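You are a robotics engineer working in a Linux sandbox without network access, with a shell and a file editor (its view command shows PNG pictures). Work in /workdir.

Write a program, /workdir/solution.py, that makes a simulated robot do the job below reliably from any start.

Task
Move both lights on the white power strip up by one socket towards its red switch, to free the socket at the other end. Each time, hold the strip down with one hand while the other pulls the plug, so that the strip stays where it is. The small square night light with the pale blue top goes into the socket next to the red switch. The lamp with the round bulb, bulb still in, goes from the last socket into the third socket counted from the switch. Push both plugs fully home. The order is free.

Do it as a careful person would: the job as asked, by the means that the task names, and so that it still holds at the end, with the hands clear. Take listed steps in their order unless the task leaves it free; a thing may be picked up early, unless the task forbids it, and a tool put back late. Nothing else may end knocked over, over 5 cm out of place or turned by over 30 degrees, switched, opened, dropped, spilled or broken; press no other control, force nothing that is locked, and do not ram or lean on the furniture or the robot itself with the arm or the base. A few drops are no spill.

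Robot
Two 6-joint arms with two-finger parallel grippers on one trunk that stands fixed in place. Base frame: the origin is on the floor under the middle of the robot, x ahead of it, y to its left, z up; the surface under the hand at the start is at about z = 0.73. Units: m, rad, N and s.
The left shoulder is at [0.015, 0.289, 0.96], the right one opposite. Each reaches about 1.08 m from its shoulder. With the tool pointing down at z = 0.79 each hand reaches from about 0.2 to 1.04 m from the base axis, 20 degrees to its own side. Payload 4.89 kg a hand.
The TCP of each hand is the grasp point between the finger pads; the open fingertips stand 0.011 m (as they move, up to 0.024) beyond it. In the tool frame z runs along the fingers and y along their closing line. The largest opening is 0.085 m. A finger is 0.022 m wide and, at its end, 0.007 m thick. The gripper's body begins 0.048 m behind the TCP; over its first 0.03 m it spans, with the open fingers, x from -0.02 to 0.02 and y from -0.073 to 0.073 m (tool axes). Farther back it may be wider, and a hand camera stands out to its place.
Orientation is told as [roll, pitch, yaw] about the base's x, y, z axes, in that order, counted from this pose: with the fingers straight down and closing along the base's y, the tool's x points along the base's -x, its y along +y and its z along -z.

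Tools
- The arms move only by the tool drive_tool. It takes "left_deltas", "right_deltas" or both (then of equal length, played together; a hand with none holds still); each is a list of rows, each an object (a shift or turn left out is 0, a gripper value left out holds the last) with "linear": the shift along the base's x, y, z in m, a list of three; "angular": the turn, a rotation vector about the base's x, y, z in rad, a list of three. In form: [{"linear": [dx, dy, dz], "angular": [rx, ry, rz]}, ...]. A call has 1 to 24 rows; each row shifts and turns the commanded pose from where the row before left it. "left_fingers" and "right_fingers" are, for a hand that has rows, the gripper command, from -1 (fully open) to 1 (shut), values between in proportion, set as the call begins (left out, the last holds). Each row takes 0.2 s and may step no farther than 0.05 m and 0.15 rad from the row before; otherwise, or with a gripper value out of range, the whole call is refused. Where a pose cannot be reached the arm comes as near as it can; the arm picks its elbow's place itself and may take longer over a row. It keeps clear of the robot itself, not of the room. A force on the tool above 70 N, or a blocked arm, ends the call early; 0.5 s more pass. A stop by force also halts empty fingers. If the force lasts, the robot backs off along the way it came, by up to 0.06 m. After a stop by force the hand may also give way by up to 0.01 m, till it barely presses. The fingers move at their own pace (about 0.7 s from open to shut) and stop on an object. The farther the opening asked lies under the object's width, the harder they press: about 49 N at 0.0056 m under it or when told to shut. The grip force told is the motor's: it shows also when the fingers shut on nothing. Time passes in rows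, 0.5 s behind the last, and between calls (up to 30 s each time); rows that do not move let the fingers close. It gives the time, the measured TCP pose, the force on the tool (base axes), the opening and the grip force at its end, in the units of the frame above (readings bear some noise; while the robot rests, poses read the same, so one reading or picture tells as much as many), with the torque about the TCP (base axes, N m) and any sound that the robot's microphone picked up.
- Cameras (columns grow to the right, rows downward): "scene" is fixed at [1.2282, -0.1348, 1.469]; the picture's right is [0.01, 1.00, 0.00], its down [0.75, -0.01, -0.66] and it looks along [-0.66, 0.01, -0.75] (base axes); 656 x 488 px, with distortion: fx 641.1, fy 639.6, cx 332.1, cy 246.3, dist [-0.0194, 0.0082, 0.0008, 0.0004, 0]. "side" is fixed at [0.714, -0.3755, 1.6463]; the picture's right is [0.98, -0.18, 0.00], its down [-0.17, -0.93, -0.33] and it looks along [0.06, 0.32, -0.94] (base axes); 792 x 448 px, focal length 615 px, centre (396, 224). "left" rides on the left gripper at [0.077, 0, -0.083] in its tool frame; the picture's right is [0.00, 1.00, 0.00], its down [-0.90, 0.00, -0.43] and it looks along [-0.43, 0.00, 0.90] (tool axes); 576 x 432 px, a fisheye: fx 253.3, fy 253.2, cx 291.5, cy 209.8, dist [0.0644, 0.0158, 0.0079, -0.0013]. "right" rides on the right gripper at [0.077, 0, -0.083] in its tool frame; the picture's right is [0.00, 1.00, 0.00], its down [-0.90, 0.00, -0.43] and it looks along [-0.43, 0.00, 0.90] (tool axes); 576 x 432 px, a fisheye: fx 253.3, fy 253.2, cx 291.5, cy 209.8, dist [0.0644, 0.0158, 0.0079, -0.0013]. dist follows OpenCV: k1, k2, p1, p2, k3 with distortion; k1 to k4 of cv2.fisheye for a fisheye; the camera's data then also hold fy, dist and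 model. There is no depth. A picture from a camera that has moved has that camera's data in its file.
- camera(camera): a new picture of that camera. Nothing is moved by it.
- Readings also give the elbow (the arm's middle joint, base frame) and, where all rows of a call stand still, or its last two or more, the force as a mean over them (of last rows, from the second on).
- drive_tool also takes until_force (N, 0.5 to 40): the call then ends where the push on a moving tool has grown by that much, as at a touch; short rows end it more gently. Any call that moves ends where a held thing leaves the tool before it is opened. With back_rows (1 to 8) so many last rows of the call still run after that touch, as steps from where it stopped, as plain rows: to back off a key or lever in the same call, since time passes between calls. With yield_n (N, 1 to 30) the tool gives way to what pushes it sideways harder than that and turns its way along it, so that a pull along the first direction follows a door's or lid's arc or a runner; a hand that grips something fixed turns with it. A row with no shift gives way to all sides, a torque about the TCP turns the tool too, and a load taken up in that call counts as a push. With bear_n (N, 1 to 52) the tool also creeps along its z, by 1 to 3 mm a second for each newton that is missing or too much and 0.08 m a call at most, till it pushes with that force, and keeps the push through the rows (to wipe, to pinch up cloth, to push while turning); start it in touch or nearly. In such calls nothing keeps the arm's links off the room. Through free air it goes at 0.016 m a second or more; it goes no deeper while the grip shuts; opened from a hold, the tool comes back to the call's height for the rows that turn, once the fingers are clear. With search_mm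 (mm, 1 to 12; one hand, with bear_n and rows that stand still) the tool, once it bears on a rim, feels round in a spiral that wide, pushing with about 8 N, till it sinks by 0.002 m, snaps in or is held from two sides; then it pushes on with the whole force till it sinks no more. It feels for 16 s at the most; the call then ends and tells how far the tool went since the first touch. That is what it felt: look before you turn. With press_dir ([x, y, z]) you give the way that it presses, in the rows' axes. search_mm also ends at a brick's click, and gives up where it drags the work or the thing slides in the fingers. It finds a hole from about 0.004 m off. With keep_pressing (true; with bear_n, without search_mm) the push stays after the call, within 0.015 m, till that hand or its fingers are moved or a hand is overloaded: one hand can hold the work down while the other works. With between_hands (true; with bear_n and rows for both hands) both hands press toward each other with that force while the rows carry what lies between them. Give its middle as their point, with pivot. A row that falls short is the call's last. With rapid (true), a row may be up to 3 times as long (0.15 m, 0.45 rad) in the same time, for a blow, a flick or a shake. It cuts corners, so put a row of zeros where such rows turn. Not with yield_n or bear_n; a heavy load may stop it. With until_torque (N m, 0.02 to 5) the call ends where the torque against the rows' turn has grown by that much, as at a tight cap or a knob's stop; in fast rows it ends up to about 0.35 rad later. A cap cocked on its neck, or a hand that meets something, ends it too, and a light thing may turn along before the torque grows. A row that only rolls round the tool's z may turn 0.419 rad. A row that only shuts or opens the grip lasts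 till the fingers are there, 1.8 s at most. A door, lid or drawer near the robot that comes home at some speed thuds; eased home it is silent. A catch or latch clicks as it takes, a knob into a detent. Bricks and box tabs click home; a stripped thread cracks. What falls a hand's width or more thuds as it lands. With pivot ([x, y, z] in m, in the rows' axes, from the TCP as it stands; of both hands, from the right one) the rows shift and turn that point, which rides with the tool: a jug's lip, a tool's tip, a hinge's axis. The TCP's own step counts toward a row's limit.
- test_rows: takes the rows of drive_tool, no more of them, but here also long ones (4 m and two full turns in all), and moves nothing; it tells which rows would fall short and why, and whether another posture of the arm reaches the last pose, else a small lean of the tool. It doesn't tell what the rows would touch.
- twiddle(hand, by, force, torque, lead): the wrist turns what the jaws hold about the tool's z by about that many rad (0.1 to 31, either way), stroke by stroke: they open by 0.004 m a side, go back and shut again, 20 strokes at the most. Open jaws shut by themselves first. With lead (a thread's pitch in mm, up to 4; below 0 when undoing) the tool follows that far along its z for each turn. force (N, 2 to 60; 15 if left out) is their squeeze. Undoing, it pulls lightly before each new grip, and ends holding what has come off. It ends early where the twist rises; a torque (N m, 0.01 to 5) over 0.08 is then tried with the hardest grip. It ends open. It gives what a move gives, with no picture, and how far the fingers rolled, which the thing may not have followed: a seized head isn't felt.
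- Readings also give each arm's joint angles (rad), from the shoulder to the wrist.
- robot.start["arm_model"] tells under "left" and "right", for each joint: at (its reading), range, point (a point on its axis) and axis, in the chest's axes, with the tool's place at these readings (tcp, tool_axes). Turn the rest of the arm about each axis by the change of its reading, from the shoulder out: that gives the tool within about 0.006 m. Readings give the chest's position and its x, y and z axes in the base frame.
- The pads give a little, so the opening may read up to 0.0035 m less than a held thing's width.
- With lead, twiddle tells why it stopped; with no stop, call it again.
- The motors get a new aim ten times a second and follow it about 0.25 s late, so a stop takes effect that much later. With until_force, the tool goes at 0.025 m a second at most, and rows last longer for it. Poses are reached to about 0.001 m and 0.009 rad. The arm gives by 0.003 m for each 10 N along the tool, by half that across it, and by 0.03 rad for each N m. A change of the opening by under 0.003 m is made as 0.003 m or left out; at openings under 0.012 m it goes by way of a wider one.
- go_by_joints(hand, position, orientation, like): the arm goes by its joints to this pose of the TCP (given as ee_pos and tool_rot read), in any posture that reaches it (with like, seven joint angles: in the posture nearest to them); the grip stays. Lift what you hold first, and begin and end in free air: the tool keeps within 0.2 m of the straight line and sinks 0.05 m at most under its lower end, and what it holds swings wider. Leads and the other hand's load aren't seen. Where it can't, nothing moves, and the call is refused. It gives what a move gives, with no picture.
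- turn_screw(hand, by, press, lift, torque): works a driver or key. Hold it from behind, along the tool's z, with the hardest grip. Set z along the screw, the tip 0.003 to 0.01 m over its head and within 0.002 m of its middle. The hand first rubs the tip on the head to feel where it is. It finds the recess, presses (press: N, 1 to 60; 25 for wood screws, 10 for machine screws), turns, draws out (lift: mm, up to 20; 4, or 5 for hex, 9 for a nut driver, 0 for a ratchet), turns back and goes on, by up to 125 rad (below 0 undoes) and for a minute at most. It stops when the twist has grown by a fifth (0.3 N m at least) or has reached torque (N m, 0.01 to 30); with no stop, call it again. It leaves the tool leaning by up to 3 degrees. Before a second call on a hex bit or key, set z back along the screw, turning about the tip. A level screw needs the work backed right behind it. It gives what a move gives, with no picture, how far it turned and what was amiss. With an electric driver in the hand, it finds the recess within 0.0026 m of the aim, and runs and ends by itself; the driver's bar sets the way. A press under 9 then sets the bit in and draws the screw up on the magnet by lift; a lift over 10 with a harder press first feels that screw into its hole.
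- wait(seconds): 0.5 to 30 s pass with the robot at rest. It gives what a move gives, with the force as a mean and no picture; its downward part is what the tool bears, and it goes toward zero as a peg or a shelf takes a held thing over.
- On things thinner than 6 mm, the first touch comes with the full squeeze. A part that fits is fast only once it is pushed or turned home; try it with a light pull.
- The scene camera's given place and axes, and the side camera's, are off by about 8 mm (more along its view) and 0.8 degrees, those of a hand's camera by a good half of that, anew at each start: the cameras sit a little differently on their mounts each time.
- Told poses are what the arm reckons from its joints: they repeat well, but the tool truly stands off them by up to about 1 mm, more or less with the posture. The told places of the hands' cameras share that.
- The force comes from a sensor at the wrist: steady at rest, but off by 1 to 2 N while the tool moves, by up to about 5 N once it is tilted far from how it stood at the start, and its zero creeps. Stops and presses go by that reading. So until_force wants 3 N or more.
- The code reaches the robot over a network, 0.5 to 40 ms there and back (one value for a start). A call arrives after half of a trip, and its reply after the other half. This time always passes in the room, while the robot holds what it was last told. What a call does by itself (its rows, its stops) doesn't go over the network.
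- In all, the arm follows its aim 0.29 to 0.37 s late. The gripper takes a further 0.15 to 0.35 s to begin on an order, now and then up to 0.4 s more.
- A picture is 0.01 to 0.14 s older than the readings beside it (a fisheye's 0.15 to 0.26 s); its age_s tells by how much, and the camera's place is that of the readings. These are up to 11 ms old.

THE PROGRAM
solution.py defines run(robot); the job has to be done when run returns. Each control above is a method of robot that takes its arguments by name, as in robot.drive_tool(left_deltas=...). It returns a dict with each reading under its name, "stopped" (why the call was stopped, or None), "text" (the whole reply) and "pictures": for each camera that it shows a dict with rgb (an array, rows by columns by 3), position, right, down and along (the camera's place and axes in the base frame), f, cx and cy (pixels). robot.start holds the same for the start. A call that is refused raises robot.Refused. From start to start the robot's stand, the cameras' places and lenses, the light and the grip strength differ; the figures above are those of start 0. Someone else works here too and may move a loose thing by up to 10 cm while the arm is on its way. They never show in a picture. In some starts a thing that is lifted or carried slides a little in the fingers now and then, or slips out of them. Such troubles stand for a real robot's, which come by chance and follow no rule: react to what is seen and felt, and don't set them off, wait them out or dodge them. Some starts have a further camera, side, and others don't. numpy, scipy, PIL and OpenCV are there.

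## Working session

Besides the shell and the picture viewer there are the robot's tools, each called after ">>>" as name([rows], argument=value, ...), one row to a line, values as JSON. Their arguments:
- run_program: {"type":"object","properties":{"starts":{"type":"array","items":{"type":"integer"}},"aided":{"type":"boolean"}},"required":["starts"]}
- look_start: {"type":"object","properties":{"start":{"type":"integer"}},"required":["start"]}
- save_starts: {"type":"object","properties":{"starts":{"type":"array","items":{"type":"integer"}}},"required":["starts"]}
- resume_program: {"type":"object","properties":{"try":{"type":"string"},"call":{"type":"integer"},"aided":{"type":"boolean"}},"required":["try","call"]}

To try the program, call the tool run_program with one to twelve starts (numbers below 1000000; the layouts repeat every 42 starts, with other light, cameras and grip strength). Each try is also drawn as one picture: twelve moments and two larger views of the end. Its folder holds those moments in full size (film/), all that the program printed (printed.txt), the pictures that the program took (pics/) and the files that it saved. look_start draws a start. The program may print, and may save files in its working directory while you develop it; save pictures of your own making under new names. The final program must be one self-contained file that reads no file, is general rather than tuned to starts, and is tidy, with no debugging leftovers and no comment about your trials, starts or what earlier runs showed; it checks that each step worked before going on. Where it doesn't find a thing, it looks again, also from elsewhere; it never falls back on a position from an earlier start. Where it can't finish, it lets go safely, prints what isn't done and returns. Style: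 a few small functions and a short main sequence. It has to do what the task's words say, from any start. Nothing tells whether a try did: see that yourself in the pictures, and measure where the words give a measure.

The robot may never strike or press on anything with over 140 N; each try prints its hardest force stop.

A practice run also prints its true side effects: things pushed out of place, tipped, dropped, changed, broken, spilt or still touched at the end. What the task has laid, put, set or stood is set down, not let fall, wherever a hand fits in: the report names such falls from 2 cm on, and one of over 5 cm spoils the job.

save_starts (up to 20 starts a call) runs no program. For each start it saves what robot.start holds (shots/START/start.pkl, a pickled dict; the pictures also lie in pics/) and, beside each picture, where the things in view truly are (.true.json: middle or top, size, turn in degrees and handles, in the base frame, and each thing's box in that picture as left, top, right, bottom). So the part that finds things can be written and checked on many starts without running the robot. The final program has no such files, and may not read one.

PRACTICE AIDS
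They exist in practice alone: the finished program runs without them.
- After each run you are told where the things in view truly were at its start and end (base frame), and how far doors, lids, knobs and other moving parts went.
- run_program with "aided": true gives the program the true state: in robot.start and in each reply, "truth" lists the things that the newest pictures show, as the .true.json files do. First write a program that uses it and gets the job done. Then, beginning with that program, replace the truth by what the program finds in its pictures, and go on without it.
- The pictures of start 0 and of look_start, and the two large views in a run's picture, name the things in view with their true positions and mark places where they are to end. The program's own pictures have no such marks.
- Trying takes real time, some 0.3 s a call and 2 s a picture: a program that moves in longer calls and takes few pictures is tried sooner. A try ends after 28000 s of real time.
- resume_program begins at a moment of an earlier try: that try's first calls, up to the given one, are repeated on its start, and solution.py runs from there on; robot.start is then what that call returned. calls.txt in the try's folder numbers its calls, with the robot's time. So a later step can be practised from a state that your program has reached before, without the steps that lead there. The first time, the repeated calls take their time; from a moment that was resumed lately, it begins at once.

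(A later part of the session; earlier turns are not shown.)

>>> run_program(starts=[113,114,115,116,117,118,119,120,121,122,123,124])

```text
start 113: the program ran to its end; ended at 191 s after 160 calls; force stops 0; side effects: none; picture: runs/016_start113/film.png
truly, at the start (base frame, m): power strip middle [0.825, -0.13, 0.75], turned -90.0 degrees; plug-in night light middle [0.825, -0.13, 0.77], turned -90.0 degrees; first strip socket middle [0.825, -0.079, 0.733], slid to 0.0 (shut 0.0, open 0.0); plug-in lamp holder middle [0.825, -0.232, 0.783], turned -90.0 degrees; steel nail middle [0.385, -0.197, 0.835], turned -97.0 degrees; steel nail middle [0.391, -0.15, 0.835], turned -97.0 degrees; yellow tape marker middle [0.609, -0.223, 0.73], turned -101.0 degrees; yellow tape marker middle [0.688, -0.335, 0.73], turned -173.0 degrees; white tape marker middle [0.692, -0.309, 0.73], turned -99.0 degrees; frosted plastic glass middle [0.548, 0.041, 0.763], turned -70.0 degrees; steel nail middle [0.395, -0.103, 0.835], turned -97.0 degrees; yellow tape marker middle [0.61, -0.509, 0.73], turned -128.0 degrees; white tape marker middle [0.585, -0.529, 0.73], turned -152.0 degrees; led light bulb middle [0.825, -0.232, 0.857], turned -90.0 degrees; plastic bowl middle [0.794, 0.226, 0.761], turned -90.0 degrees; tape measure middle [0.601, -0.029, 0.747], turned -143.0 degrees
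truly, at the end (base frame, m): power strip middle [0.826, -0.131, 0.75], turned -91.0 degrees; plug-in night light middle [0.827, -0.079, 0.77], turned -91.0 degrees; plug-in lamp holder middle [0.825, -0.181, 0.783], turned -91.0 degrees; led light bulb middle [0.825, -0.18, 0.857], turned -91.0 degrees; power strip switch middle [0.827, -0.034, 0.772], turned to 12.0 degrees (shut -12.0, open 12.0); second strip socket middle [0.826, -0.131, 0.733], slid to 0.0 (shut 0.0, open 0.0); crumpled tissue middle [0.943, 0.105, 0.747], its own corners [[0.918, 0.05, 0.752], [0.909, 0.044, 0.759], [1.008, 0.075, 0.739], [1.004, 0.074, 0.734]], 28% lying open; plastic bowl middle [0.794, 0.226, 0.761], turned -90.0 degrees; deep plastic plate middle [0.962, 0.115, 0.746], turned -90.0 degrees; blue tape marker middle [0.758, -0.244, 0.73], turned -134.0 degrees; wrist strap middle [0.643, -0.1, 0.736]; yellow tape marker middle [0.897, -0.196, 0.73], turned -114.0 degrees; tape measure middle [0.601, -0.029, 0.747], turned -143.0 degrees; yellow tape marker middle [0.609, -0.223, 0.73], turned -101.0 degrees; white tape marker middle [0.774, -0.325, 0.73], turned -104.0 degrees; white tape marker middle [0.692, -0.309, 0.73], turned -99.0 degrees
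truly, parts that move: first strip socket slides from 0 (shut) to 0 (open) mm: 0 at the start, 0 to 0.2 on the way, 0.2 at the end; measuring tape hook slides from 0 (shut) to 45 (open) mm: -0 at the start, -0 to -0 on the way, -0 at the end; power strip switch turns from -12 (shut) to 12 (open) degrees: 12 at the start, 12 to 12 on the way, 12 at the end; tape lock slider slides from 0 (shut) to 7 (open) mm: 0 at the start, 0 to 0 on the way, 0 at the end; second strip socket slides from 0 (shut) to 0 (open) mm: 0 at the start, 0 to 0 on the way, 0 at the end
The night light is in socket 1 and is on.
The lamp is in socket 3 and is on.

start 114: the program ran to its end; ended at 174 s after 154 calls; force stops 0; side effects: none; picture: runs/016_start114/film.png
truly, at the start (base frame, m): power strip middle [0.875, -0.13, 0.75], turned -90.0 degrees; plug-in night light middle [0.875, -0.13, 0.77], turned -90.0 degrees; first strip socket middle [0.875, -0.079, 0.733], slid to 0.0 (shut 0.0, open 0.0); plug-in lamp holder middle [0.875, -0.232, 0.783], turned -90.0 degrees; steel nail middle [0.458, -0.014, 0.835], turned -97.0 degrees; steel nail middle [0.453, -0.058, 0.835], turned -97.0 degrees; frosted plastic glass middle [0.598, 0.041, 0.763], turned -70.0 degrees; plastic spoon middle [0.417, 0.204, 0.785], turned -149.0 degrees; steel nail middle [0.445, -0.103, 0.835], turned -97.0 degrees; measuring tape hook middle [0.611, -0.019, 0.747], slid to -0.0 (shut 0.0, open 0.045); large plastic mug middle [0.401, 0.21, 0.773], turned 120.0 degrees; tape measure middle [0.651, -0.029, 0.747], turned -143.0 degrees; tape lock slider middle [0.619, -0.048, 0.747], slid to 0.0 (shut 0.0, open 0.007); steel nail middle [0.441, -0.15, 0.835], turned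 -97.0 degrees; polystyrene foam block middle [0.45, -0.102, 0.776], turned -97.0 degrees; steel nail middle [0.435, -0.197, 0.835], turned -97.0 degrees
truly, at the end (base frame, m): power strip middle [0.875, -0.131, 0.75], turned -91.0 degrees; plug-in night light middle [0.876, -0.079, 0.77], turned -90.0 degrees; plug-in lamp holder middle [0.874, -0.182, 0.783], turned -90.0 degrees; led light bulb middle [0.874, -0.183, 0.857], turned -90.0 degrees; power strip switch middle [0.877, -0.034, 0.772], turned to 12.0 degrees (shut -12.0, open 12.0); crumpled tissue middle [0.993, 0.105, 0.747], its own corners [[0.968, 0.05, 0.752], [0.959, 0.044, 0.759], [1.058, 0.075, 0.739], [1.054, 0.074, 0.734]], 28% lying open; plastic bowl middle [0.844, 0.226, 0.761], turned -90.0 degrees; blue tape marker middle [0.808, -0.244, 0.73], turned -134.0 degrees; deep plastic plate middle [1.012, 0.115, 0.746], turned -90.0 degrees; wrist strap middle [0.693, -0.1, 0.736]; yellow tape marker middle [0.947, -0.196, 0.73], turned -114.0 degrees; tape measure middle [0.651, -0.029, 0.747], turned -143.0 degrees; yellow tape marker middle [0.659, -0.223, 0.73], turned -101.0 degrees; white tape marker middle [0.824, -0.325, 0.73], turned -104.0 degrees; white tape marker middle [0.742, -0.309, 0.73], turned -99.0 degrees; tape lock slider middle [0.619, -0.048, 0.747], slid to 0.0 (shut 0.0, open 0.007)
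truly, parts that move: first strip socket slides from 0 (shut) to 0 (open) mm: 0 at the start, 0 to 0.1 on the way, 0.1 at the end; measuring tape hook slides from 0 (shut) to 45 (open) mm: -0 at the start, -0 to -0 on the way, -0 at the end; tape lock slider slides from 0 (shut) to 7 (open) mm: 0 at the start, 0 to 0 on the way, 0 at the end; power strip switch turns from -12 (shut) to 12 (open) degrees: 12 at the start, 12 to 12 on the way, 12 at the end; second strip socket slides from 0 (shut) to 0 (open) mm: 0 at the start, 0 to 0 on the way, 0 at the end
The night light is in socket 1 and is on.
The lamp is in socket 3 and is on.

start 115: the program ran to its end; ended at 176 s after 151 calls; force stops 0; side effects: none; picture: runs/016_start115/film.png
truly, at the start (base frame, m): power strip middle [0.825, -0.18, 0.75], turned -90.0 degrees; plug-in night light middle [0.825, -0.18, 0.77], turned -90.0 degrees; plug-in lamp holder middle [0.825, -0.282, 0.783], turned -90.0 degrees; steel nail middle [0.385, -0.247, 0.835], turned -97.0 degrees; steel nail middle [0.408, -0.063, 0.835], turned -97.0 degrees; plastic spoon middle [0.367, 0.154, 0.785], turned -149.0 degrees; frosted plastic glass middle [0.548, -0.009, 0.763], turned -70.0 degrees; steel nail middle [0.391, -0.2, 0.835], turned -97.0 degrees; steel nail middle [0.403, -0.107, 0.835], turned -97.0 degrees; large plastic mug middle [0.351, 0.161, 0.773], turned 120.0 degrees; steel nail middle [0.395, -0.153, 0.835], turned -97.0 degrees; measuring tape hook middle [0.561, -0.069, 0.747], slid to -0.0 (shut 0.0, open 0.045); yellow tape marker middle [0.609, -0.272, 0.73], turned -101.0 degrees; yellow tape marker middle [0.61, -0.559, 0.73], turned -128.0 degrees; tape measure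 middle [0.601, -0.078, 0.747], turned -143.0 degrees; white tape marker middle [0.585, -0.579, 0.73], turned -152.0 degrees
truly, at the end (base frame, m): power strip middle [0.825, -0.18, 0.75], turned -91.0 degrees; plug-in night light middle [0.826, -0.129, 0.77], turned -90.0 degrees; plug-in lamp holder middle [0.824, -0.231, 0.783], turned -90.0 degrees; led light bulb middle [0.823, -0.231, 0.857], turned -90.0 degrees; power strip switch middle [0.826, -0.084, 0.772], turned to 12.0 degrees (shut -12.0, open 12.0); crumpled tissue middle [0.943, 0.055, 0.747], its own corners [[0.918, 0.0, 0.752], [0.909, -0.006, 0.759], [1.008, 0.025, 0.739], [1.004, 0.024, 0.734]], 28% lying open; plastic bowl middle [0.794, 0.176, 0.761], turned -90.0 degrees; deep plastic plate middle [0.962, 0.065, 0.746], turned -90.0 degrees; blue tape marker middle [0.758, -0.294, 0.73], turned -134.0 degrees; wrist strap middle [0.643, -0.15, 0.736]; yellow tape marker middle [0.897, -0.245, 0.73], turned -114.0 degrees; tape measure middle [0.601, -0.078, 0.747], turned -143.0 degrees; yellow tape marker middle [0.609, -0.272, 0.73], turned -101.0 degrees; white tape marker middle [0.774, -0.375, 0.73], turned -104.0 degrees; white tape marker middle [0.692, -0.359, 0.73], turned -99.0 degrees; tape lock slider middle [0.569, -0.097, 0.747], slid to 0.0 (shut 0.0, open 0.007)
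truly, parts that move: measuring tape hook slides from 0 (shut) to 45 (open) mm: -0 at the start, -0 to -0 on the way, -0 at the end; power strip switch turns from -12 (shut) to 12 (open) degrees: 12 at the start, 12 to 12 on the way, 12 at the end; tape lock slider slides from 0 (shut) to 7 (open) mm: 0 at the start, 0 to 0 on the way, 0 at the end; second strip socket slides from 0 (shut) to 0 (open) mm: 0 at the start, 0 to 0 on the way, 0 at the end; first strip socket slides from 0 (shut) to 0 (open) mm: 0 at the start, 0 to 0 on the way, -0 at the end
The night light is in socket 1 and is on.
The lamp is in socket 3 and is on.

start 116: the program ran to its end; ended at 194 s after 163 calls; force stops 0; side effects: none; picture: runs/016_start116/film.png
truly, at the start (base frame, m): power strip middle [0.825, -0.13, 0.75], turned -90.0 degrees; plug-in night light middle [0.825, -0.13, 0.77], turned -90.0 degrees; plug-in lamp holder middle [0.825, -0.232, 0.783], turned -90.0 degrees; plastic bowl middle [0.794, 0.226, 0.761], turned -90.0 degrees; yellow tape marker middle [0.61, -0.509, 0.73], turned -128.0 degrees; white tape marker middle [0.585, -0.529, 0.73], turned -152.0 degrees; yellow tape marker middle [0.641, -0.618, 0.73], turned -155.0 degrees; frosted plastic glass middle [0.65, 0.39, 0.763], turned 100.0 degrees; white tape marker middle [0.722, -0.569, 0.73], turned -173.0 degrees; green tape marker middle [0.75, -0.449, 0.73], turned -92.0 degrees; yellow tape marker middle [0.527, -0.614, 0.73], turned -134.0 degrees; white tape marker middle [0.774, -0.557, 0.73], turned -131.0 degrees; frosted plastic glass middle [0.548, 0.041, 0.763], turned -70.0 degrees; yellow tape marker middle [0.688, -0.335, 0.73], turned -173.0 degrees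; yellow tape marker middle [0.673, -0.676, 0.73], turned -134.0 degrees; yellow tape marker middle [0.808, -0.466, 0.73], turned -135.0 degrees
truly, at the end (base frame, m): power strip middle [0.828, -0.131, 0.75], turned -91.0 degrees; plug-in night light middle [0.829, -0.079, 0.77], turned -90.0 degrees; plug-in lamp holder middle [0.828, -0.181, 0.783], turned -90.0 degrees; led light bulb middle [0.828, -0.18, 0.857], turned -90.0 degrees; power strip switch middle [0.829, -0.034, 0.772], turned to 12.0 degrees (shut -12.0, open 12.0); crumpled tissue middle [0.943, 0.105, 0.747], its own corners [[0.918, 0.05, 0.752], [0.909, 0.044, 0.759], [1.008, 0.075, 0.739], [1.004, 0.074, 0.734]], 28% lying open; plastic bowl middle [0.794, 0.226, 0.761], turned -90.0 degrees; deep plastic plate middle [0.962, 0.115, 0.746], turned -90.0 degrees; blue tape marker middle [0.758, -0.244, 0.73], turned -134.0 degrees; wrist strap middle [0.643, -0.1, 0.736]; yellow tape marker middle [0.897, -0.196, 0.73], turned -114.0 degrees; tape measure middle [0.601, -0.029, 0.747], turned -143.0 degrees; yellow tape marker middle [0.609, -0.223, 0.73], turned -101.0 degrees; white tape marker middle [0.774, -0.325, 0.73], turned -104.0 degrees; white tape marker middle [0.692, -0.309, 0.73], turned -99.0 degrees; tape lock slider middle [0.569, -0.048, 0.747], slid to 0.0 (shut 0.0, open 0.007)
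truly, parts that move: power strip switch turns from -12 (shut) to 12 (open) degrees: 12 at the start, 12 to 12 on the way, 12 at the end; tape lock slider slides from 0 (shut) to 7 (open) mm: 0 at the start, 0 to 0 on the way, 0 at the end; measuring tape hook slides from 0 (shut) to 45 (open) mm: -0 at the start, -0 to -0 on the way, -0 at the end; first strip socket slides from 0 (shut) to 0 (open) mm: 0 at the start, 0 to 0 on the way, 0 at the end; second strip socket slides from 0 (shut) to 0 (open) mm: 0.1 at the start, 0.1 to 0.1 on the way, 0.1 at the end; third strip socket slides from 0 (shut) to 0 (open) mm: 0 at the start, 0 to 0 on the way, 0 at the end; fourth strip socket slides from 0 (shut) to 0 (open) mm: 0 at the start, 0 to 0 on the way, 0 at the end
The night light is in socket 1 and is on.
The lamp is in socket 3 and is on.

start 117: the program ran to its end; ended at 196 s after 166 calls; force stops 0; side effects: none; picture: runs/016_start117/film.png
truly, at the start (base frame, m): power strip middle [0.875, -0.13, 0.75], turned -90.0 degrees; plug-in night light middle [0.875, -0.13, 0.77], turned -90.0 degrees; plug-in lamp holder middle [0.875, -0.232, 0.783], turned -90.0 degrees; frosted plastic glass middle [0.7, 0.39, 0.763], turned 100.0 degrees; plastic bowl middle [0.844, 0.226, 0.761], turned -90.0 degrees; yellow tape marker middle [0.66, -0.509, 0.73], turned -128.0 degrees; frosted plastic glass middle [0.598, 0.041, 0.763], turned -70.0 degrees; yellow tape marker middle [0.738, -0.335, 0.73], turned -173.0 degrees; white tape marker middle [0.635, -0.529, 0.73], turned -152.0 degrees; plastic spoon middle [0.417, 0.204, 0.785], turned -149.0 degrees; white tape marker middle [0.742, -0.309, 0.73], turned -99.0 degrees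; led light bulb middle [0.875, -0.232, 0.857], turned -90.0 degrees; green tape marker middle [0.8, -0.449, 0.73], turned -92.0 degrees; yellow tape marker middle [0.659, -0.222, 0.73], turned -101.0 degrees; large plastic mug middle [0.401, 0.211, 0.773], turned 120.0 degrees; white tape marker middle [0.824, -0.325, 0.73], turned -104.0 degrees
truly, at the end (base frame, m): power strip middle [0.874, -0.13, 0.75], turned -91.0 degrees; plug-in night light middle [0.875, -0.079, 0.77], turned -91.0 degrees; plug-in lamp holder middle [0.873, -0.181, 0.783], turned -91.0 degrees; led light bulb middle [0.874, -0.181, 0.857], turned -91.0 degrees; power strip switch middle [0.876, -0.033, 0.772], turned to 12.0 degrees (shut -12.0, open 12.0); crumpled tissue middle [0.993, 0.105, 0.747], its own corners [[0.968, 0.05, 0.752], [0.959, 0.044, 0.759], [1.058, 0.075, 0.739], [1.054, 0.074, 0.734]], 28% lying open; plastic bowl middle [0.844, 0.226, 0.761], turned -90.0 degrees; deep plastic plate middle [1.012, 0.115, 0.746], turned -90.0 degrees; blue tape marker middle [0.808, -0.244, 0.73], turned -134.0 degrees; wrist strap middle [0.693, -0.1, 0.736]; yellow tape marker middle [0.947, -0.195, 0.73], turned -114.0 degrees; tape measure middle [0.651, -0.028, 0.747], turned -143.0 degrees; yellow tape marker middle [0.659, -0.222, 0.73], turned -101.0 degrees; white tape marker middle [0.824, -0.325, 0.73], turned -104.0 degrees; white tape marker middle [0.742, -0.309, 0.73], turned -99.0 degrees; tape lock slider middle [0.619, -0.047, 0.747], slid to 0.0 (shut 0.0, open 0.007)
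truly, parts that move: power strip switch turns from -12 (shut) to 12 (open) degrees: 12 at the start, 12 to 12 on the way, 12 at the end; tape lock slider slides from 0 (shut) to 7 (open) mm: 0 at the start, 0 to 0 on the way, 0 at the end; measuring tape hook slides from 0 (shut) to 45 (open) mm: -0 at the start, -0 to -0 on the way, -0 at the end; second strip socket slides from 0 (shut) to 0 (open) mm: 0 at the start, 0 to 0 on the way, 0 at the end; first strip socket slides from 0 (shut) to 0 (open) mm: 0 at the start, 0 to 0 on the way, 0 at the end
The night light is in socket 1 and is on.
The lamp is in socket 3 and is on.

start 118: the program ran to its end; ended at 180 s after 158 calls; force stops 0; side effects: none; picture: runs/016_start118/film.png
truly, at the start (base frame, m): power strip middle [0.825, -0.18, 0.75], turned -90.0 degrees; plug-in night light middle [0.825, -0.18, 0.77], turned -90.0 degrees; plug-in lamp holder middle [0.825, -0.282, 0.783], turned -90.0 degrees; third strip socket middle [0.825, -0.231, 0.733], slid to 0.0 (shut 0.0, open 0.0); steel nail middle [0.385, -0.247, 0.835], turned -97.0 degrees; frosted plastic glass middle [0.548, -0.009, 0.763], turned -70.0 degrees; plastic bowl middle [0.794, 0.176, 0.761], turned -90.0 degrees; steel nail middle [0.391, -0.2, 0.835], turned -97.0 degrees; tape measure middle [0.601, -0.078, 0.747], turned -143.0 degrees; measuring tape hook middle [0.561, -0.069, 0.747], slid to -0.0 (shut 0.0, open 0.045); steel nail middle [0.395, -0.153, 0.835], turned -97.0 degrees; steel nail middle [0.408, -0.063, 0.835], turned -97.0 degrees; frosted plastic glass middle [0.65, 0.34, 0.763], turned 100.0 degrees; plastic spoon middle [0.367, 0.154, 0.785], turned -149.0 degrees; tape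 lock slider middle [0.569, -0.097, 0.747], slid to 0.0 (shut 0.0, open 0.007); yellow tape marker middle [0.609, -0.272, 0.73], turned -101.0 degrees
truly, at the end (base frame, m): power strip middle [0.823, -0.181, 0.75], turned -91.0 degrees; plug-in night light middle [0.824, -0.13, 0.77], turned -91.0 degrees; plug-in lamp holder middle [0.822, -0.231, 0.783], turned -91.0 degrees; led light bulb middle [0.823, -0.23, 0.857], turned -91.0 degrees; power strip switch middle [0.825, -0.084, 0.772], turned to 12.0 degrees (shut -12.0, open 12.0); second strip socket middle [0.823, -0.181, 0.733], slid to 0.0001 (shut 0.0, open 0.0); crumpled tissue middle [0.943, 0.055, 0.747], its own corners [[0.918, 0.0, 0.752], [0.909, -0.006, 0.759], [1.008, 0.025, 0.739], [1.004, 0.024, 0.734]], 28% lying open; plastic bowl middle [0.794, 0.176, 0.761], turned -90.0 degrees; deep plastic plate middle [0.962, 0.065, 0.746], turned -90.0 degrees; fourth strip socket middle [0.821, -0.283, 0.733], slid to 0.0001 (shut 0.0, open 0.0); blue tape marker middle [0.758, -0.294, 0.73], turned -134.0 degrees; wrist strap middle [0.643, -0.15, 0.736]; yellow tape marker middle [0.897, -0.245, 0.73], turned -114.0 degrees; tape measure middle [0.601, -0.078, 0.747], turned -143.0 degrees; yellow tape marker middle [0.609, -0.272, 0.73], turned -101.0 degrees; white tape marker middle [0.774, -0.375, 0.73], turned -104.0 degrees
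truly, parts that move: third strip socket slides from 0 (shut) to 0 (open) mm: 0 at the start, 0 to 0.1 on the way, 0.1 at the end; measuring tape hook slides from 0 (shut) to 45 (open) mm: -0 at the start, -0 to -0 on the way, -0 at the end; tape lock slider slides from 0 (shut) to 7 (open) mm: 0 at the start, 0 to 0 on the way, 0 at the end; power strip switch turns from -12 (shut) to 12 (open) degrees: 12 at the start, 12 to 12 on the way, 12 at the end; second strip socket slides from 0 (shut) to 0 (open) mm: 0.1 at the start, 0.1 to 0.1 on the way, 0.1 at the end; first strip socket slides from 0 (shut) to 0 (open) mm: 0 at the start, 0 to 0 on the way, 0 at the end; fourth strip socket slides from 0 (shut) to 0 (open) mm: 0.1 at the start, 0.1 to 0.1 on the way, 0.1 at the end
The night light is in socket 1 and is on.
The lamp is in socket 3 and is on.

start 119: the program ran to its end; ended at 184 s after 163 calls; force stops 0; side effects: none; picture: runs/016_start119/film.png
truly, at the start (base frame, m): power strip middle [0.825, -0.13, 0.75], turned -90.0 degrees; plug-in night light middle [0.825, -0.13, 0.77], turned -90.0 degrees; plug-in lamp holder middle [0.825, -0.232, 0.783], turned -90.0 degrees; led light bulb middle [0.825, -0.232, 0.857], turned -90.0 degrees; yellow tape marker middle [0.688, -0.335, 0.73], turned -173.0 degrees; white tape marker middle [0.692, -0.309, 0.73], turned -99.0 degrees; yellow tape marker middle [0.609, -0.223, 0.73], turned -101.0 degrees; steel nail middle [0.385, -0.197, 0.835], turned -97.0 degrees; steel nail middle [0.408, -0.014, 0.835], turned -97.0 degrees; white tape marker middle [0.774, -0.325, 0.73], turned -104.0 degrees; blue tape marker middle [0.758, -0.244, 0.73], turned -134.0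 degrees; yellow tape marker middle [0.61, -0.509, 0.73], turned -128.0 degrees; steel nail middle [0.391, -0.15, 0.835], turned -97.0 degrees; green tape marker middle [0.75, -0.449, 0.73], turned -92.0 degrees; steel nail middle [0.403, -0.058, 0.835], turned -97.0 degrees; white tape marker middle [0.585, -0.529, 0.73], turned -152.0 degrees
truly, at the end (base frame, m): power strip middle [0.826, -0.13, 0.75], turned -91.0 degrees; plug-in night light middle [0.827, -0.079, 0.77], turned -90.0 degrees; plug-in lamp holder middle [0.825, -0.182, 0.784], turned -90.0 degrees; led light bulb middle [0.825, -0.183, 0.857], turned -90.0 degrees; power strip switch middle [0.827, -0.034, 0.772], turned to 12.0 degrees (shut -12.0, open 12.0); crumpled tissue middle [0.943, 0.105, 0.747], its own corners [[0.918, 0.05, 0.752], [0.909, 0.044, 0.759], [1.008, 0.075, 0.739], [1.004, 0.074, 0.734]], 28% lying open; plastic bowl middle [0.794, 0.226, 0.761], turned -90.0 degrees; blue tape marker middle [0.758, -0.244, 0.73], turned -134.0 degrees; deep plastic plate middle [0.962, 0.115, 0.746], turned -90.0 degrees; wrist strap middle [0.643, -0.1, 0.736]; yellow tape marker middle [0.897, -0.196, 0.73], turned -114.0 degrees; tape measure middle [0.601, -0.029, 0.747], turned -143.0 degrees; yellow tape marker middle [0.609, -0.223, 0.73], turned -101.0 degrees; white tape marker middle [0.774, -0.325, 0.73], turned -104.0 degrees; white tape marker middle [0.692, -0.309, 0.73], turned -99.0 degrees; tape lock slider middle [0.569, -0.048, 0.747], slid to 0.0 (shut 0.0, open 0.007)
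truly, parts that move: power strip switch turns from -12 (shut) to 12 (open) degrees: 12 at the start, 12 to 12 on the way, 12 at the end; tape lock slider slides from 0 (shut) to 7 (open) mm: 0 at the start, 0 to 0 on the way, 0 at the end; measuring tape hook slides from 0 (shut) to 45 (open) mm: -0 at the start, -0 to -0 on the way, -0 at the end; second strip socket slides from 0 (shut) to 0 (open) mm: 0.1 at the start, 0.1 to 0.1 on the way, 0.1 at the end; first strip socket slides from 0 (shut) to 0 (open) mm: 0 at the start, 0 to 0 on the way, -0 at the end
The night light is in socket 1 and is on.
The lamp is in socket 3 and is on.

start 120: the program ran to its end; ended at 183 s after 161 calls; force stops 0; side effects: none; picture: runs/016_start120/film.png
truly, at the start (base frame, m): power strip middle [0.825, -0.13, 0.75], turned -90.0 degrees; plug-in night light middle [0.825, -0.13, 0.77], turned -90.0 degrees; first strip socket middle [0.825, -0.079, 0.733], slid to 0.0 (shut 0.0, open 0.0); plug-in lamp holder middle [0.825, -0.232, 0.783], turned -90.0 degrees; third strip socket middle [0.825, -0.181, 0.733], slid to 0.0 (shut 0.0, open 0.0); steel nail middle [0.385, -0.197, 0.835], turned -97.0 degrees; steel nail middle [0.391, -0.15, 0.835], turned -97.0 degrees; frosted plastic glass middle [0.548, 0.041, 0.763], turned -70.0 degrees; tape measure middle [0.601, -0.028, 0.747], turned -143.0 degrees; measuring tape hook middle [0.561, -0.019, 0.747], slid to -0.0 (shut 0.0, open 0.045); steel nail middle [0.408, -0.013, 0.835], turned -97.0 degrees; steel nail middle [0.395, -0.103, 0.835], turned -97.0 degrees; plastic bowl middle [0.794, 0.226, 0.761], turned -90.0 degrees; tape lock slider middle [0.569, -0.047, 0.747],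 slid to 0.0 (shut 0.0, open 0.007); white tape marker middle [0.585, -0.529, 0.73], turned -152.0 degrees; yellow tape marker middle [0.61, -0.509, 0.73], turned -128.0 degrees
truly, at the end (base frame, m): power strip middle [0.826, -0.13, 0.75], turned -91.0 degrees; plug-in night light middle [0.827, -0.079, 0.77], turned -91.0 degrees; plug-in lamp holder middle [0.824, -0.181, 0.783], turned -91.0 degrees; led light bulb middle [0.824, -0.182, 0.857], turned -91.0 degrees; power strip switch middle [0.828, -0.034, 0.772], turned to 12.0 degrees (shut -12.0, open 12.0); second strip socket middle [0.826, -0.13, 0.733], slid to 0.0 (shut 0.0, open 0.0); crumpled tissue middle [0.943, 0.105, 0.747], its own corners [[0.918, 0.05, 0.752], [0.909, 0.044, 0.759], [1.008, 0.075, 0.739], [1.004, 0.074, 0.734]], 28% lying open; plastic bowl middle [0.794, 0.226, 0.761], turned -90.0 degrees; fourth strip socket middle [0.823, -0.232, 0.733], slid to 0.0 (shut 0.0, open 0.0); blue tape marker middle [0.758, -0.244, 0.73], turned -134.0 degrees; deep plastic plate middle [0.962, 0.115, 0.746], turned -90.0 degrees; wrist strap middle [0.643, -0.1, 0.736]; yellow tape marker middle [0.897, -0.195, 0.73], turned -114.0 degrees; tape measure middle [0.601, -0.028, 0.747], turned -143.0 degrees; yellow tape marker middle [0.609, -0.222, 0.73], turned -101.0 degrees; white tape marker middle [0.774, -0.325, 0.73], turned -104.0 degrees
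truly, parts that move: first strip socket slides from 0 (shut) to 0 (open) mm: 0 at the start, 0 to 0 on the way, 0 at the end; third strip socket slides from 0 (shut) to 0 (open) mm: 0 at the start, 0 to 0.2 on the way, 0.1 at the end; measuring tape hook slides from 0 (shut) to 45 (open) mm: -0 at the start, -0 to -0 on the way, -0 at the end; tape lock slider slides from 0 (shut) to 7 (open) mm: 0 at the start, 0 to 0 on the way, 0 at the end; power strip switch turns from -12 (shut) to 12 (open) degrees: 12 at the start, 12 to 12 on the way, 12 at the end; second strip socket slides from 0 (shut) to 0 (open) mm: 0 at the start, 0 to 0 on the way, 0 at the end; fourth strip socket slides from 0 (shut) to 0 (open) mm: 0 at the start, 0 to 0 on the way, 0 at the end
The night light is in socket 1 and is on.
The lamp is in socket 3 and is on.

start 121: the program ran to its end; ended at 182 s after 157 calls; force stops 0; side effects: none; picture: runs/016_start121/film.png
truly, at the start (base frame, m): power strip middle [0.825, -0.13, 0.75], turned -90.0 degrees; plug-in night light middle [0.825, -0.13, 0.77], turned -90.0 degrees; plug-in lamp holder middle [0.825, -0.232, 0.783], turned -90.0 degrees; frosted plastic glass middle [0.548, 0.041, 0.763], turned -70.0 degrees; plastic spoon middle [0.367, 0.204, 0.785], turned -149.0 degrees; steel nail middle [0.408, -0.013, 0.835], turned -97.0 degrees; measuring tape hook middle [0.561, -0.019, 0.747], slid to -0.0 (shut 0.0, open 0.045); tape measure middle [0.601, -0.028, 0.747], turned -143.0 degrees; large plastic mug middle [0.351, 0.211, 0.773], turned 120.0 degrees; plastic bowl middle [0.794, 0.226, 0.761], turned -90.0 degrees; frosted plastic glass middle [0.65, 0.39, 0.763], turned 100.0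 degrees; steel nail middle [0.403, -0.057, 0.835], turned -97.0 degrees; tape lock slider middle [0.569, -0.047, 0.747], slid to 0.0 (shut 0.0, open 0.007); steel nail middle [0.395, -0.103, 0.835], turned -97.0 degrees; led light bulb middle [0.825, -0.232, 0.857], turned -90.0 degrees; yellow tape marker middle [0.61, -0.509, 0.73], turned -128.0 degrees
truly, at the end (base frame, m): power strip middle [0.824, -0.131, 0.75], turned -91.0 degrees; plug-in night light middle [0.824, -0.081, 0.77], turned -90.0 degrees; plug-in lamp holder middle [0.823, -0.183, 0.783], turned -90.0 degrees; led light bulb middle [0.822, -0.183, 0.857], turned -90.0 degrees; power strip switch middle [0.825, -0.035, 0.772], turned to 12.0 degrees (shut -12.0, open 12.0); plastic bowl middle [0.794, 0.226, 0.761], turned -90.0 degrees; crumpled tissue middle [0.943, 0.105, 0.747], its own corners [[0.918, 0.05, 0.752], [0.909, 0.044, 0.759], [1.008, 0.075, 0.739], [1.004, 0.074, 0.734]], 28% lying open; blue tape marker middle [0.758, -0.244, 0.73], turned -134.0 degrees; deep plastic plate middle [0.962, 0.115, 0.746], turned -90.0 degrees; wrist strap middle [0.643, -0.1, 0.736]; yellow tape marker middle [0.897, -0.195, 0.73], turned -114.0 degrees; tape measure middle [0.601, -0.028, 0.747], turned -143.0 degrees; yellow tape marker middle [0.609, -0.222, 0.73], turned -101.0 degrees; white tape marker middle [0.774, -0.325, 0.73], turned -104.0 degrees; white tape marker middle [0.692, -0.309, 0.73], turned -99.0 degrees; tape lock slider middle [0.569, -0.047, 0.747], slid to 0.0 (shut 0.0, open 0.007)
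truly, parts that move: measuring tape hook slides from 0 (shut) to 45 (open) mm: -0 at the start, -0 to -0 on the way, -0 at the end; tape lock slider slides from 0 (shut) to 7 (open) mm: 0 at the start, 0 to 0 on the way, 0 at the end; power strip switch turns from -12 (shut) to 12 (open) degrees: 12 at the start, 12 to 12 on the way, 12 at the end; second strip socket slides from 0 (shut) to 0 (open) mm: 0.1 at the start, 0.1 to 0.1 on the way, 0.1 at the end; first strip socket slides from 0 (shut) to 0 (open) mm: 0 at the start, 0 to 0 on the way, -0 at the end
The night light is in socket 1 and is on.
The lamp is in socket 3 and is on.

start 122: the program ran to its end; ended at 175 s after 154 calls; force stops 0; side effects: none; picture: runs/016_start122/film.png
truly, at the start (base frame, m): power strip middle [0.825, -0.13, 0.75], turned -90.0 degrees; plug-in night light middle [0.825, -0.13, 0.77], turned -90.0 degrees; plug-in lamp holder middle [0.825, -0.232, 0.783], turned -90.0 degrees; steel nail middle [0.408, -0.014, 0.835], turned -97.0 degrees; frosted plastic glass middle [0.548, 0.041, 0.763], turned -70.0 degrees; steel nail middle [0.403, -0.058, 0.835], turned -97.0 degrees; measuring tape hook middle [0.561, -0.019, 0.747], slid to -0.0 (shut 0.0, open 0.045); tape measure middle [0.601, -0.029, 0.747], turned -143.0 degrees; steel nail middle [0.395, -0.103, 0.835], turned -97.0 degrees; tape lock slider middle [0.569, -0.048, 0.747], slid to 0.0 (shut 0.0, open 0.007); plastic spoon middle [0.367, 0.204, 0.785], turned -149.0 degrees; yellow tape marker middle [0.61, -0.509, 0.73], turned -128.0 degrees; white tape marker middle [0.585, -0.529, 0.73], turned -152.0 degrees; steel nail middle [0.391, -0.15, 0.835], turned -97.0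 degrees; green tape marker middle [0.75, -0.449, 0.73], turned -92.0 degrees; white tape marker middle [0.722, -0.569, 0.73], turned -173.0 degrees
truly, at the end (base frame, m): power strip middle [0.826, -0.131, 0.75], turned -91.0 degrees; plug-in night light middle [0.827, -0.079, 0.77], turned -90.0 degrees; plug-in lamp holder middle [0.826, -0.181, 0.783], turned -91.0 degrees; led light bulb middle [0.826, -0.181, 0.857], turned -91.0 degrees; power strip switch middle [0.828, -0.034, 0.772], turned to 12.0 degrees (shut -12.0, open 12.0); crumpled tissue middle [0.943, 0.105, 0.747], its own corners [[0.918, 0.05, 0.752], [0.909, 0.044, 0.759], [1.008, 0.075, 0.739], [1.004, 0.074, 0.734]], 28% lying open; plastic bowl middle [0.794, 0.226, 0.761], turned -90.0 degrees; deep plastic plate middle [0.962, 0.115, 0.746], turned -90.0 degrees; blue tape marker middle [0.758, -0.244, 0.73], turned -134.0 degrees; wrist strap middle [0.643, -0.1, 0.736]; yellow tape marker middle [0.897, -0.196, 0.73], turned -114.0 degrees; tape measure middle [0.601, -0.029, 0.747], turned -143.0 degrees; yellow tape marker middle [0.609, -0.223, 0.73], turned -101.0 degrees; white tape marker middle [0.774, -0.325, 0.73], turned -104.0 degrees; white tape marker middle [0.692, -0.309, 0.73], turned -99.0 degrees; tape lock slider middle [0.569, -0.048, 0.747], slid to 0.0 (shut 0.0, open 0.007)
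truly, parts that move: measuring tape hook slides from 0 (shut) to 45 (open) mm: -0 at the start, -0 to -0 on the way, -0 at the end; tape lock slider slides from 0 (shut) to 7 (open) mm: 0 at the start, 0 to 0 on the way, 0 at the end; power strip switch turns from -12 (shut) to 12 (open) degrees: 12 at the start, 12 to 12 on the way, 12 at the end; second strip socket slides from 0 (shut) to 0 (open) mm: 0.2 at the start, 0.2 to 0.2 on the way, 0.2 at the end; first strip socket slides from 0 (shut) to 0 (open) mm: 0 at the start, 0 to 0 on the way, 0 at the end
The night light is in socket 1 and is on.
The lamp is in socket 3 and is on.

start 123: the program ran to its end; ended at 189 s after 156 calls; force stops 0; side effects: none; picture: runs/016_start123/film.png
truly, at the start (base frame, m): power strip middle [0.825, -0.13, 0.75], turned -90.0 degrees; plug-in night light middle [0.825, -0.13, 0.77], turned -90.0 degrees; plug-in lamp holder middle [0.825, -0.232, 0.783], turned -90.0 degrees; steel nail middle [0.385, -0.197, 0.835], turned -97.0 degrees; steel nail middle [0.408, -0.013, 0.835], turned -97.0 degrees; steel nail middle [0.391, -0.15, 0.835], turned -97.0 degrees; frosted plastic glass middle [0.548, 0.041, 0.763], turned -70.0 degrees; steel nail middle [0.403, -0.057, 0.835], turned -97.0 degrees; plastic spoon middle [0.367, 0.204, 0.785], turned -149.0 degrees; steel nail middle [0.395, -0.103, 0.835], turned -97.0 degrees; yellow tape marker middle [0.609, -0.222, 0.73], turned -101.0 degrees; yellow tape marker middle [0.688, -0.335, 0.73], turned -173.0 degrees; measuring tape hook middle [0.561, -0.019, 0.747], slid to -0.0 (shut 0.0, open 0.045); white tape marker middle [0.692, -0.309, 0.73], turned -99.0 degrees; yellow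 tape marker middle [0.61, -0.509, 0.73], turned -128.0 degrees; white tape marker middle [0.585, -0.529, 0.73], turned -152.0 degrees
truly, at the end (base frame, m): power strip middle [0.827, -0.13, 0.75], turned -91.0 degrees; plug-in night light middle [0.828, -0.079, 0.77], turned -91.0 degrees; plug-in lamp holder middle [0.826, -0.181, 0.783], turned -91.0 degrees; led light bulb middle [0.826, -0.181, 0.857], turned -91.0 degrees; power strip switch middle [0.828, -0.034, 0.772], turned to 12.0 degrees (shut -12.0, open 12.0); crumpled tissue middle [0.943, 0.105, 0.747], its own corners [[0.918, 0.05, 0.752], [0.909, 0.044, 0.759], [1.008, 0.075, 0.739], [1.004, 0.074, 0.734]], 28% lying open; plastic bowl middle [0.794, 0.226, 0.761], turned -90.0 degrees; deep plastic plate middle [0.962, 0.115, 0.746], turned -90.0 degrees; blue tape marker middle [0.758, -0.244, 0.73], turned -134.0 degrees; wrist strap middle [0.643, -0.1, 0.736]; yellow tape marker middle [0.897, -0.195, 0.73], turned -114.0 degrees; tape measure middle [0.601, -0.028, 0.747], turned -143.0 degrees; yellow tape marker middle [0.609, -0.222, 0.73], turned -101.0 degrees; white tape marker middle [0.774, -0.325, 0.73], turned -104.0 degrees; white tape marker middle [0.692, -0.309, 0.73], turned -99.0 degrees; tape lock slider middle [0.569, -0.047, 0.747], slid to 0.0 (shut 0.0, open 0.007)
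truly, parts that move: measuring tape hook slides from 0 (shut) to 45 (open) mm: -0 at the start, -0 to -0 on the way, -0 at the end; power strip switch turns from -12 (shut) to 12 (open) degrees: 12 at the start, 12 to 12 on the way, 12 at the end; tape lock slider slides from 0 (shut) to 7 (open) mm: 0 at the start, 0 to 0 on the way, 0 at the end; second strip socket slides from 0 (shut) to 0 (open) mm: 0 at the start, 0 to 0 on the way, 0 at the end; first strip socket slides from 0 (shut) to 0 (open) mm: 0 at the start, 0 to 0 on the way, 0 at the end
The night light is in socket 1 and is on.
The lamp is in socket 3 and is on.

start 124: the program ran to its end; ended at 186 s after 155 calls; force stops 0; side effects: none; picture: runs/016_start124/film.png
truly, at the start (base frame, m): power strip middle [0.825, -0.13, 0.75], turned -90.0 degrees; plug-in night light middle [0.825, -0.13, 0.77], turned -90.0 degrees; plug-in lamp holder middle [0.825, -0.232, 0.783], turned -90.0 degrees; steel nail middle [0.408, -0.014, 0.835], turned -97.0 degrees; steel nail middle [0.403, -0.058, 0.835], turned -97.0 degrees; frosted plastic glass middle [0.548, 0.041, 0.763], turned -70.0 degrees; steel nail middle [0.395, -0.103, 0.835], turned -97.0 degrees; measuring tape hook middle [0.561, -0.019, 0.747], slid to -0.0 (shut 0.0, open 0.045); steel nail middle [0.385, -0.197, 0.835], turned -97.0 degrees; tape measure middle [0.601, -0.029, 0.747], turned -143.0 degrees; tape lock slider middle [0.569, -0.048, 0.747], slid to 0.0 (shut 0.0, open 0.007); plastic spoon middle [0.367, 0.204, 0.785], turned -149.0 degrees; steel nail middle [0.391, -0.15, 0.835], turned -97.0 degrees; yellow tape marker middle [0.61, -0.509, 0.73], turned -128.0 degrees; white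 tape marker middle [0.585, -0.529, 0.73], turned -152.0 degrees; yellow tape marker middle [0.688, -0.335, 0.73], turned -173.0 degrees
truly, at the end (base frame, m): power strip middle [0.824, -0.131, 0.75], turned -91.0 degrees; plug-in night light middle [0.825, -0.079, 0.77], turned -91.0 degrees; plug-in lamp holder middle [0.823, -0.182, 0.783], turned -91.0 degrees; led light bulb middle [0.823, -0.182, 0.857], turned -91.0 degrees; power strip switch middle [0.826, -0.034, 0.772], turned to 12.0 degrees (shut -12.0, open 12.0); crumpled tissue middle [0.943, 0.105, 0.747], its own corners [[0.918, 0.05, 0.752], [0.909, 0.044, 0.759], [1.008, 0.075, 0.739], [1.004, 0.074, 0.734]], 28% lying open; plastic bowl middle [0.794, 0.226, 0.761], turned -90.0 degrees; blue tape marker middle [0.758, -0.244, 0.73], turned -134.0 degrees; deep plastic plate middle [0.962, 0.115, 0.746], turned -90.0 degrees; wrist strap middle [0.643, -0.1, 0.736]; yellow tape marker middle [0.897, -0.196, 0.73], turned -114.0 degrees; tape measure middle [0.601, -0.029, 0.747], turned -143.0 degrees; yellow tape marker middle [0.609, -0.223, 0.73], turned -101.0 degrees; white tape marker middle [0.774, -0.325, 0.73], turned -104.0 degrees; white tape marker middle [0.692, -0.309, 0.73], turned -99.0 degrees; tape lock slider middle [0.569, -0.048, 0.747], slid to 0.0 (shut 0.0, open 0.007)
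truly, parts that move: measuring tape hook slides from 0 (shut) to 45 (open) mm: -0 at the start, -0 to -0 on the way, -0 at the end; tape lock slider slides from 0 (shut) to 7 (open) mm: 0 at the start, 0 to 0 on the way, 0 at the end; power strip switch turns from -12 (shut) to 12 (open) degrees: 12 at the start, 12 to 12 on the way, 12 at the end; second strip socket slides from 0 (shut) to 0 (open) mm: 0.2 at the start, 0.2 to 0.2 on the way, 0.2 at the end; first strip socket slides from 0 (shut) to 0 (open) mm: 0 at the start, 0 to 0 on the way, -0 at the end
The night light is in socket 1 and is on.
The lamp is in socket 3 and is on.
```

```bash
cd /workdir; cp dev/main.py dev/main_v2.py; python dev/rep.py 'runs/016_*'; python dev/t9.py 'runs/016_*' | cut -c1-60
```

```text
016_start113 t191 n160 maxerr 
     grip=50 pull=24 hold=56 rocks=3 touch=[13] end=-0 prock=1 | grip=53 pull=22 hold=54 rocks=1 touch=[13] end=0 prock=1
016_start114 t174 n154 maxerr 
     grip=40 pull=20 hold=53 rocks=1 touch=[12] end=-0 | grip=40 pull=17 hold=54 touch=[12] end=0
016_start115 t176 n151 maxerr 
     grip=47 pull=24 hold=51 rocks=1 touch=[12] end=-1 | grip=46 pull=22 hold=51 rocks=1 touch=[12] end=-0
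016_start116 t194 n163 maxerr 
     grip=53 pull=27 hold=55 rocks=3 touch=[17] end=-0 prock=1 | grip=56 pull=26 hold=53 rocks=2 touch=[14] end=0
016_start117 t196 n166 maxerr 
     grip=46 pull=24 hold=54 rocks=2 touch=[12] end=-1 | grip=47 pull=20 hold=52 rocks=2 touch=[13] end=0
016_start118 t180 n158 maxerr 
     grip=49 pull=21 hold=53 rocks=1 touch=[12] end=-0 | grip=51 pull=24 hold=52 rocks=1 touch=[13] end=0
016_start119 t184 n163 maxerr  sag4@129 sag4@133
     grip=56 pull=24 hold=54 rocks=2 touch=[13] end=0 | grip=57 pull=24 hold=54 rocks=2 touch=[24] end=7 prock=1
016_start120 t183 n161 maxerr 
     grip=50 pull=23 hold=54 rocks=2 touch=[12] end=-0 | grip=52 pull=20 hold=54 rocks=1 touch=[12] end=0
016_start121 t182 n157 maxerr 
     grip=53 pull=23 hold=55 rocks=2 touch=[13] end=-1 prock=1 | grip=54 pull=23 hold=54 rocks=1 touch=[11] end=0
016_start122 t175 n154 maxerr  DARK@103 sag9@124 sag10@128
     grip=37 pull=20 hold=56 touch=[12] end=-1 | grip=37 pull=20 hold=55 rocks=1 touch=[12] end=0
016_start123 t189 n156 maxerr 
     grip=56 pull=26 hold=54 rocks=3 touch=[13] end=-0 prock=1 | grip=59 pull=18 hold=53 touch=[12] end=-0
016_start124 t186 n155 maxerr 
     grip=55 pull=27 hold=53 rocks=3 touch=[13] end=-0 prock=1 | grip=57 pull=21 hold=52 touch=[12] end=-0
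start113 L 254 254 254 254 254 254 255 254 off19 off21 off23
start114 L 255 255 255 255 255 253 255 249 off20 off21 off22
start115 L 226 232 241 234 224 233 233 231 off11 off14 off9 
start116 L 232 253 238 246 253 243 255 off16 off17 off20 off
start117 L 254 249 254 254 255 254 254 254 off20 off19 off20
start118 L 237 232 249 213 239 220 239 225 off14 off13 off12
start119 L 218 246 229 226 231 249 224 240 off18 off17 off21
start120 L 255 255 255 254 255 255 254 249 off15 off16 off17
start121 L 255 255 233 255 254 255 236 246 off14 off13 off16
start122 L 229 232 215 221 233 211 222 205 off9 off9 off13 2
start123 L 255 255 251 255 250 255 255 227 off14 off16 off15
start124 L 243 251 255 240 243 255 255 249 off20 off22 off24
```

```bash
cd /workdir; python dev/rep.py runs/016_start119 v 104 158 | cut -c1-170
```

```text
104 120.4 pull_plug/take_plug/fingers r(775.1 -256.8 891.9) F(-1.1 -2.1 -0.9) o66.0 L54 
105 121.5 pull_plug/take_plug/go r(780.3 -253.7 836.3) F(-1.0 -1.9 -0.5) o66.0 L54 
106 124.7 pull_plug/take_plug/go r(825.1 -233.6 802.4) F(-1.8 -2.1 -0.5) o66.0 L54 
107 125.8 pull_plug/take_plug/tare r(825.0 -233.8 802.4) F(-1.6 -2.3 -1.0) o66.0 L54 
108 127.7 pull_plug/take_plug/fingers r(825.1 -233.0 803.2) F(-6.8 -3.0 5.5) o40.4 L53 
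109 128.5 pull_plug/work_plug/nudge r(824.8 -233.0 803.2) F(-3.1 -1.1 -2.7) o40.4 L54 
110 129.4 pull_plug/work_plug/nudge r(824.7 -233.1 803.3) F(6.3 -0.8 -12.5) o40.4 L56 
111 130.3 pull_plug/work_plug/nudge r(825.4 -232.8 803.3) F(-0.7 -1.9 -19.2) o40.4 L56 
112 131.1 pull_plug/work_plug/nudge r(825.6 -232.7 803.4) F(-3.6 -3.2 -23.9) o40.4 L57 
113 133.0 pull_plug/work_plug/rock r(825.6 -232.3 806.0) F(-5.3 -1.8 -24.0) o40.4 L57 
114 134.9 pull_plug/work_plug/rock r(825.3 -232.6 814.5) F(-0.7 -2.6 0.0) o40.4 L55 
115 135.7 pull_plug/work_plug/nudge r(825.7 -232.3 814.1) F(-8.5 -3.9 3.1) o40.4 L54 
116 136.6 pull_plug/work_plug/nudge r(825.0 -232.7 815.9) F(8.3 1.7 -9.4) o40.4 L57 
117 137.5 pull_plug/work_plug/nudge r(825.7 -232.2 821.6) F(-3.0 -0.8 -1.8) o40.4 L55  heard: pop
118 138.3 pull_plug/go r(825.6 -232.8 851.0) F(-1.3 -1.6 -1.4) o40.4 L56 
120 cam right
      look 0.000897319126688217 (824.6 -130.8 769.9 90.7)
121 140.4 free_strip/press/nudge l(821.4 -151.2 795.6) F(4.2 -1.7 39.6) o0.0 L40 
122 141.3 free_strip/press/nudge l(821.6 -151.4 795.8) F(5.0 -0.5 24.7) o0.0 L25 
123 142.1 free_strip/press/nudge l(821.4 -151.5 795.9) F(3.9 -0.7 9.7) o0.0 L10 
124 143.0 free_strip/press/nudge l(821.5 -151.6 796.0) F(-0.1 0.7 5.9) o0.0 L6 
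125 143.9 free_strip/press/nudge l(821.1 -151.6 796.0) F(2.1 0.0 4.0) o0.0 L4 
126 144.9 free_strip/shift/go l(821.3 -151.6 840.0) F(0.2 0.3 -0.5) o0.0 L-0 
127 146.4 free_strip/shift/go l(819.8 -51.8 879.2) F(0.1 0.2 0.1) o0.0 L0 
129 cam right
      look 0.001175492377430299 (824.5 -130.1 769.9 90.2)
      sag 0.0035000000000000118 None
130 149.4 enter_holes/carry_plug/travel/rise/go r(825.6 -232.7 856.0) F(-0.7 -1.9 -1.7) o40.4 L0 
131 150.5 enter_holes/carry_plug/travel/go r(824.9 -180.7 854.6) F(-0.9 -1.7 -2.5) o40.4 L0 
133 cam right
      look 0.0009944691011795391 (825.2 -130.8 769.9 90.2)
      sag 0.0035000000000000118 None
134 152.5 enter_holes/go r(824.9 -180.7 851.6) F(-1.5 -1.9 -1.5) o40.4 L0 
135 153.6 enter_holes/tare r(824.9 -180.7 851.6) F(-1.5 -1.8 -1.4) o40.4 L0 
136 156.7 enter_holes/touch_down r(825.3 -181.1 827.0) F(-1.4 -2.2 -1.4) o40.4 L0 stopped in row 13 (right hand): the force on the tool changed by as much as was asked; t
137 157.5 enter_holes/press/nudge r(824.8 -181.2 822.1) F(-1.9 -2.2 2.1) o40.4 L0 
138 158.4 enter_holes/press/nudge r(824.5 -181.1 821.5) F(-2.4 -1.7 9.3) o40.4 L0 
139 159.3 push_home/work_plug/nudge r(824.6 -181.0 819.0) F(-0.9 -1.6 7.3) o40.4 L0 
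140 160.1 push_home/work_plug/nudge r(824.6 -181.4 815.9) F(-1.5 -2.1 8.1) o40.4 L0 
141 161.0 push_home/work_plug/nudge r(824.6 -181.2 815.3) F(-0.4 -1.4 12.0) o40.4 L0 
142 161.9 push_home/work_plug/nudge r(824.5 -181.2 814.9) F(1.0 -1.0 13.6) o40.4 L0 
143 162.7 push_home/work_plug/nudge r(824.6 -181.3 814.4) F(-5.0 -1.8 21.2) o40.4 L0 
144 163.6 push_home/work_plug/nudge r(824.2 -181.3 814.4) F(-4.0 -1.4 26.2) o40.4 L0 
145 164.5 push_home/work_plug/nudge r(824.0 -181.3 813.2) F(-3.2 -1.7 30.7) o40.4 L0 
146 165.3 push_home/work_plug/nudge r(823.9 -181.4 813.2) F(-3.0 -1.5 32.4) o40.4 L0 
147 166.2 push_home/work_plug/nudge r(823.8 -181.4 813.2) F(-2.9 -1.4 34.7) o40.4 L0 
148 168.1 push_home/work_plug/rock r(824.4 -180.9 809.8) F(1.5 -0.8 30.3) o40.4 L-0  heard: snap
149 169.0 push_home/press/nudge r(824.7 -181.1 809.8) F(-2.1 -2.1 30.1) o40.4 L0 
150 169.8 push_home/release_plug/press/nudge r(824.7 -181.2 809.8) F(1.4 -2.1 9.9) o40.4 L0 
151 170.7 push_home/release_plug/press/nudge r(825.3 -181.4 809.9) F(-0.1 -1.9 1.1) o40.4 L0 
152 172.4 push_home/release_plug/fingers r(825.2 -181.4 809.9) F(-0.5 -2.1 -0.3) o50.8 L0 
153 173.4 push_home/release_plug/shift/go r(772.8 -205.3 849.3) F(-0.8 -1.4 -1.7) o50.8 L0 
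154 174.5 push_home/go r(773.3 -205.8 892.2) F(-0.8 -2.3 -0.9) o50.8 L0 
156 cam right
      look 0.0008294386043699518 (825.9 -130.8 769.9 90.3)
157 177.2 withdraw/rise/go l(819.5 -51.5 1009.9) F(0.0 1.0 -0.1) o0.0 r(772.9 -205.6 1010.1) F(-1.2 -1.7 -1.0) o50.8 L-0 
158 178.8 withdraw/go l(824.8 88.6 1010.4) F(0.2 0.1 0.4) o0.0 L0 
```

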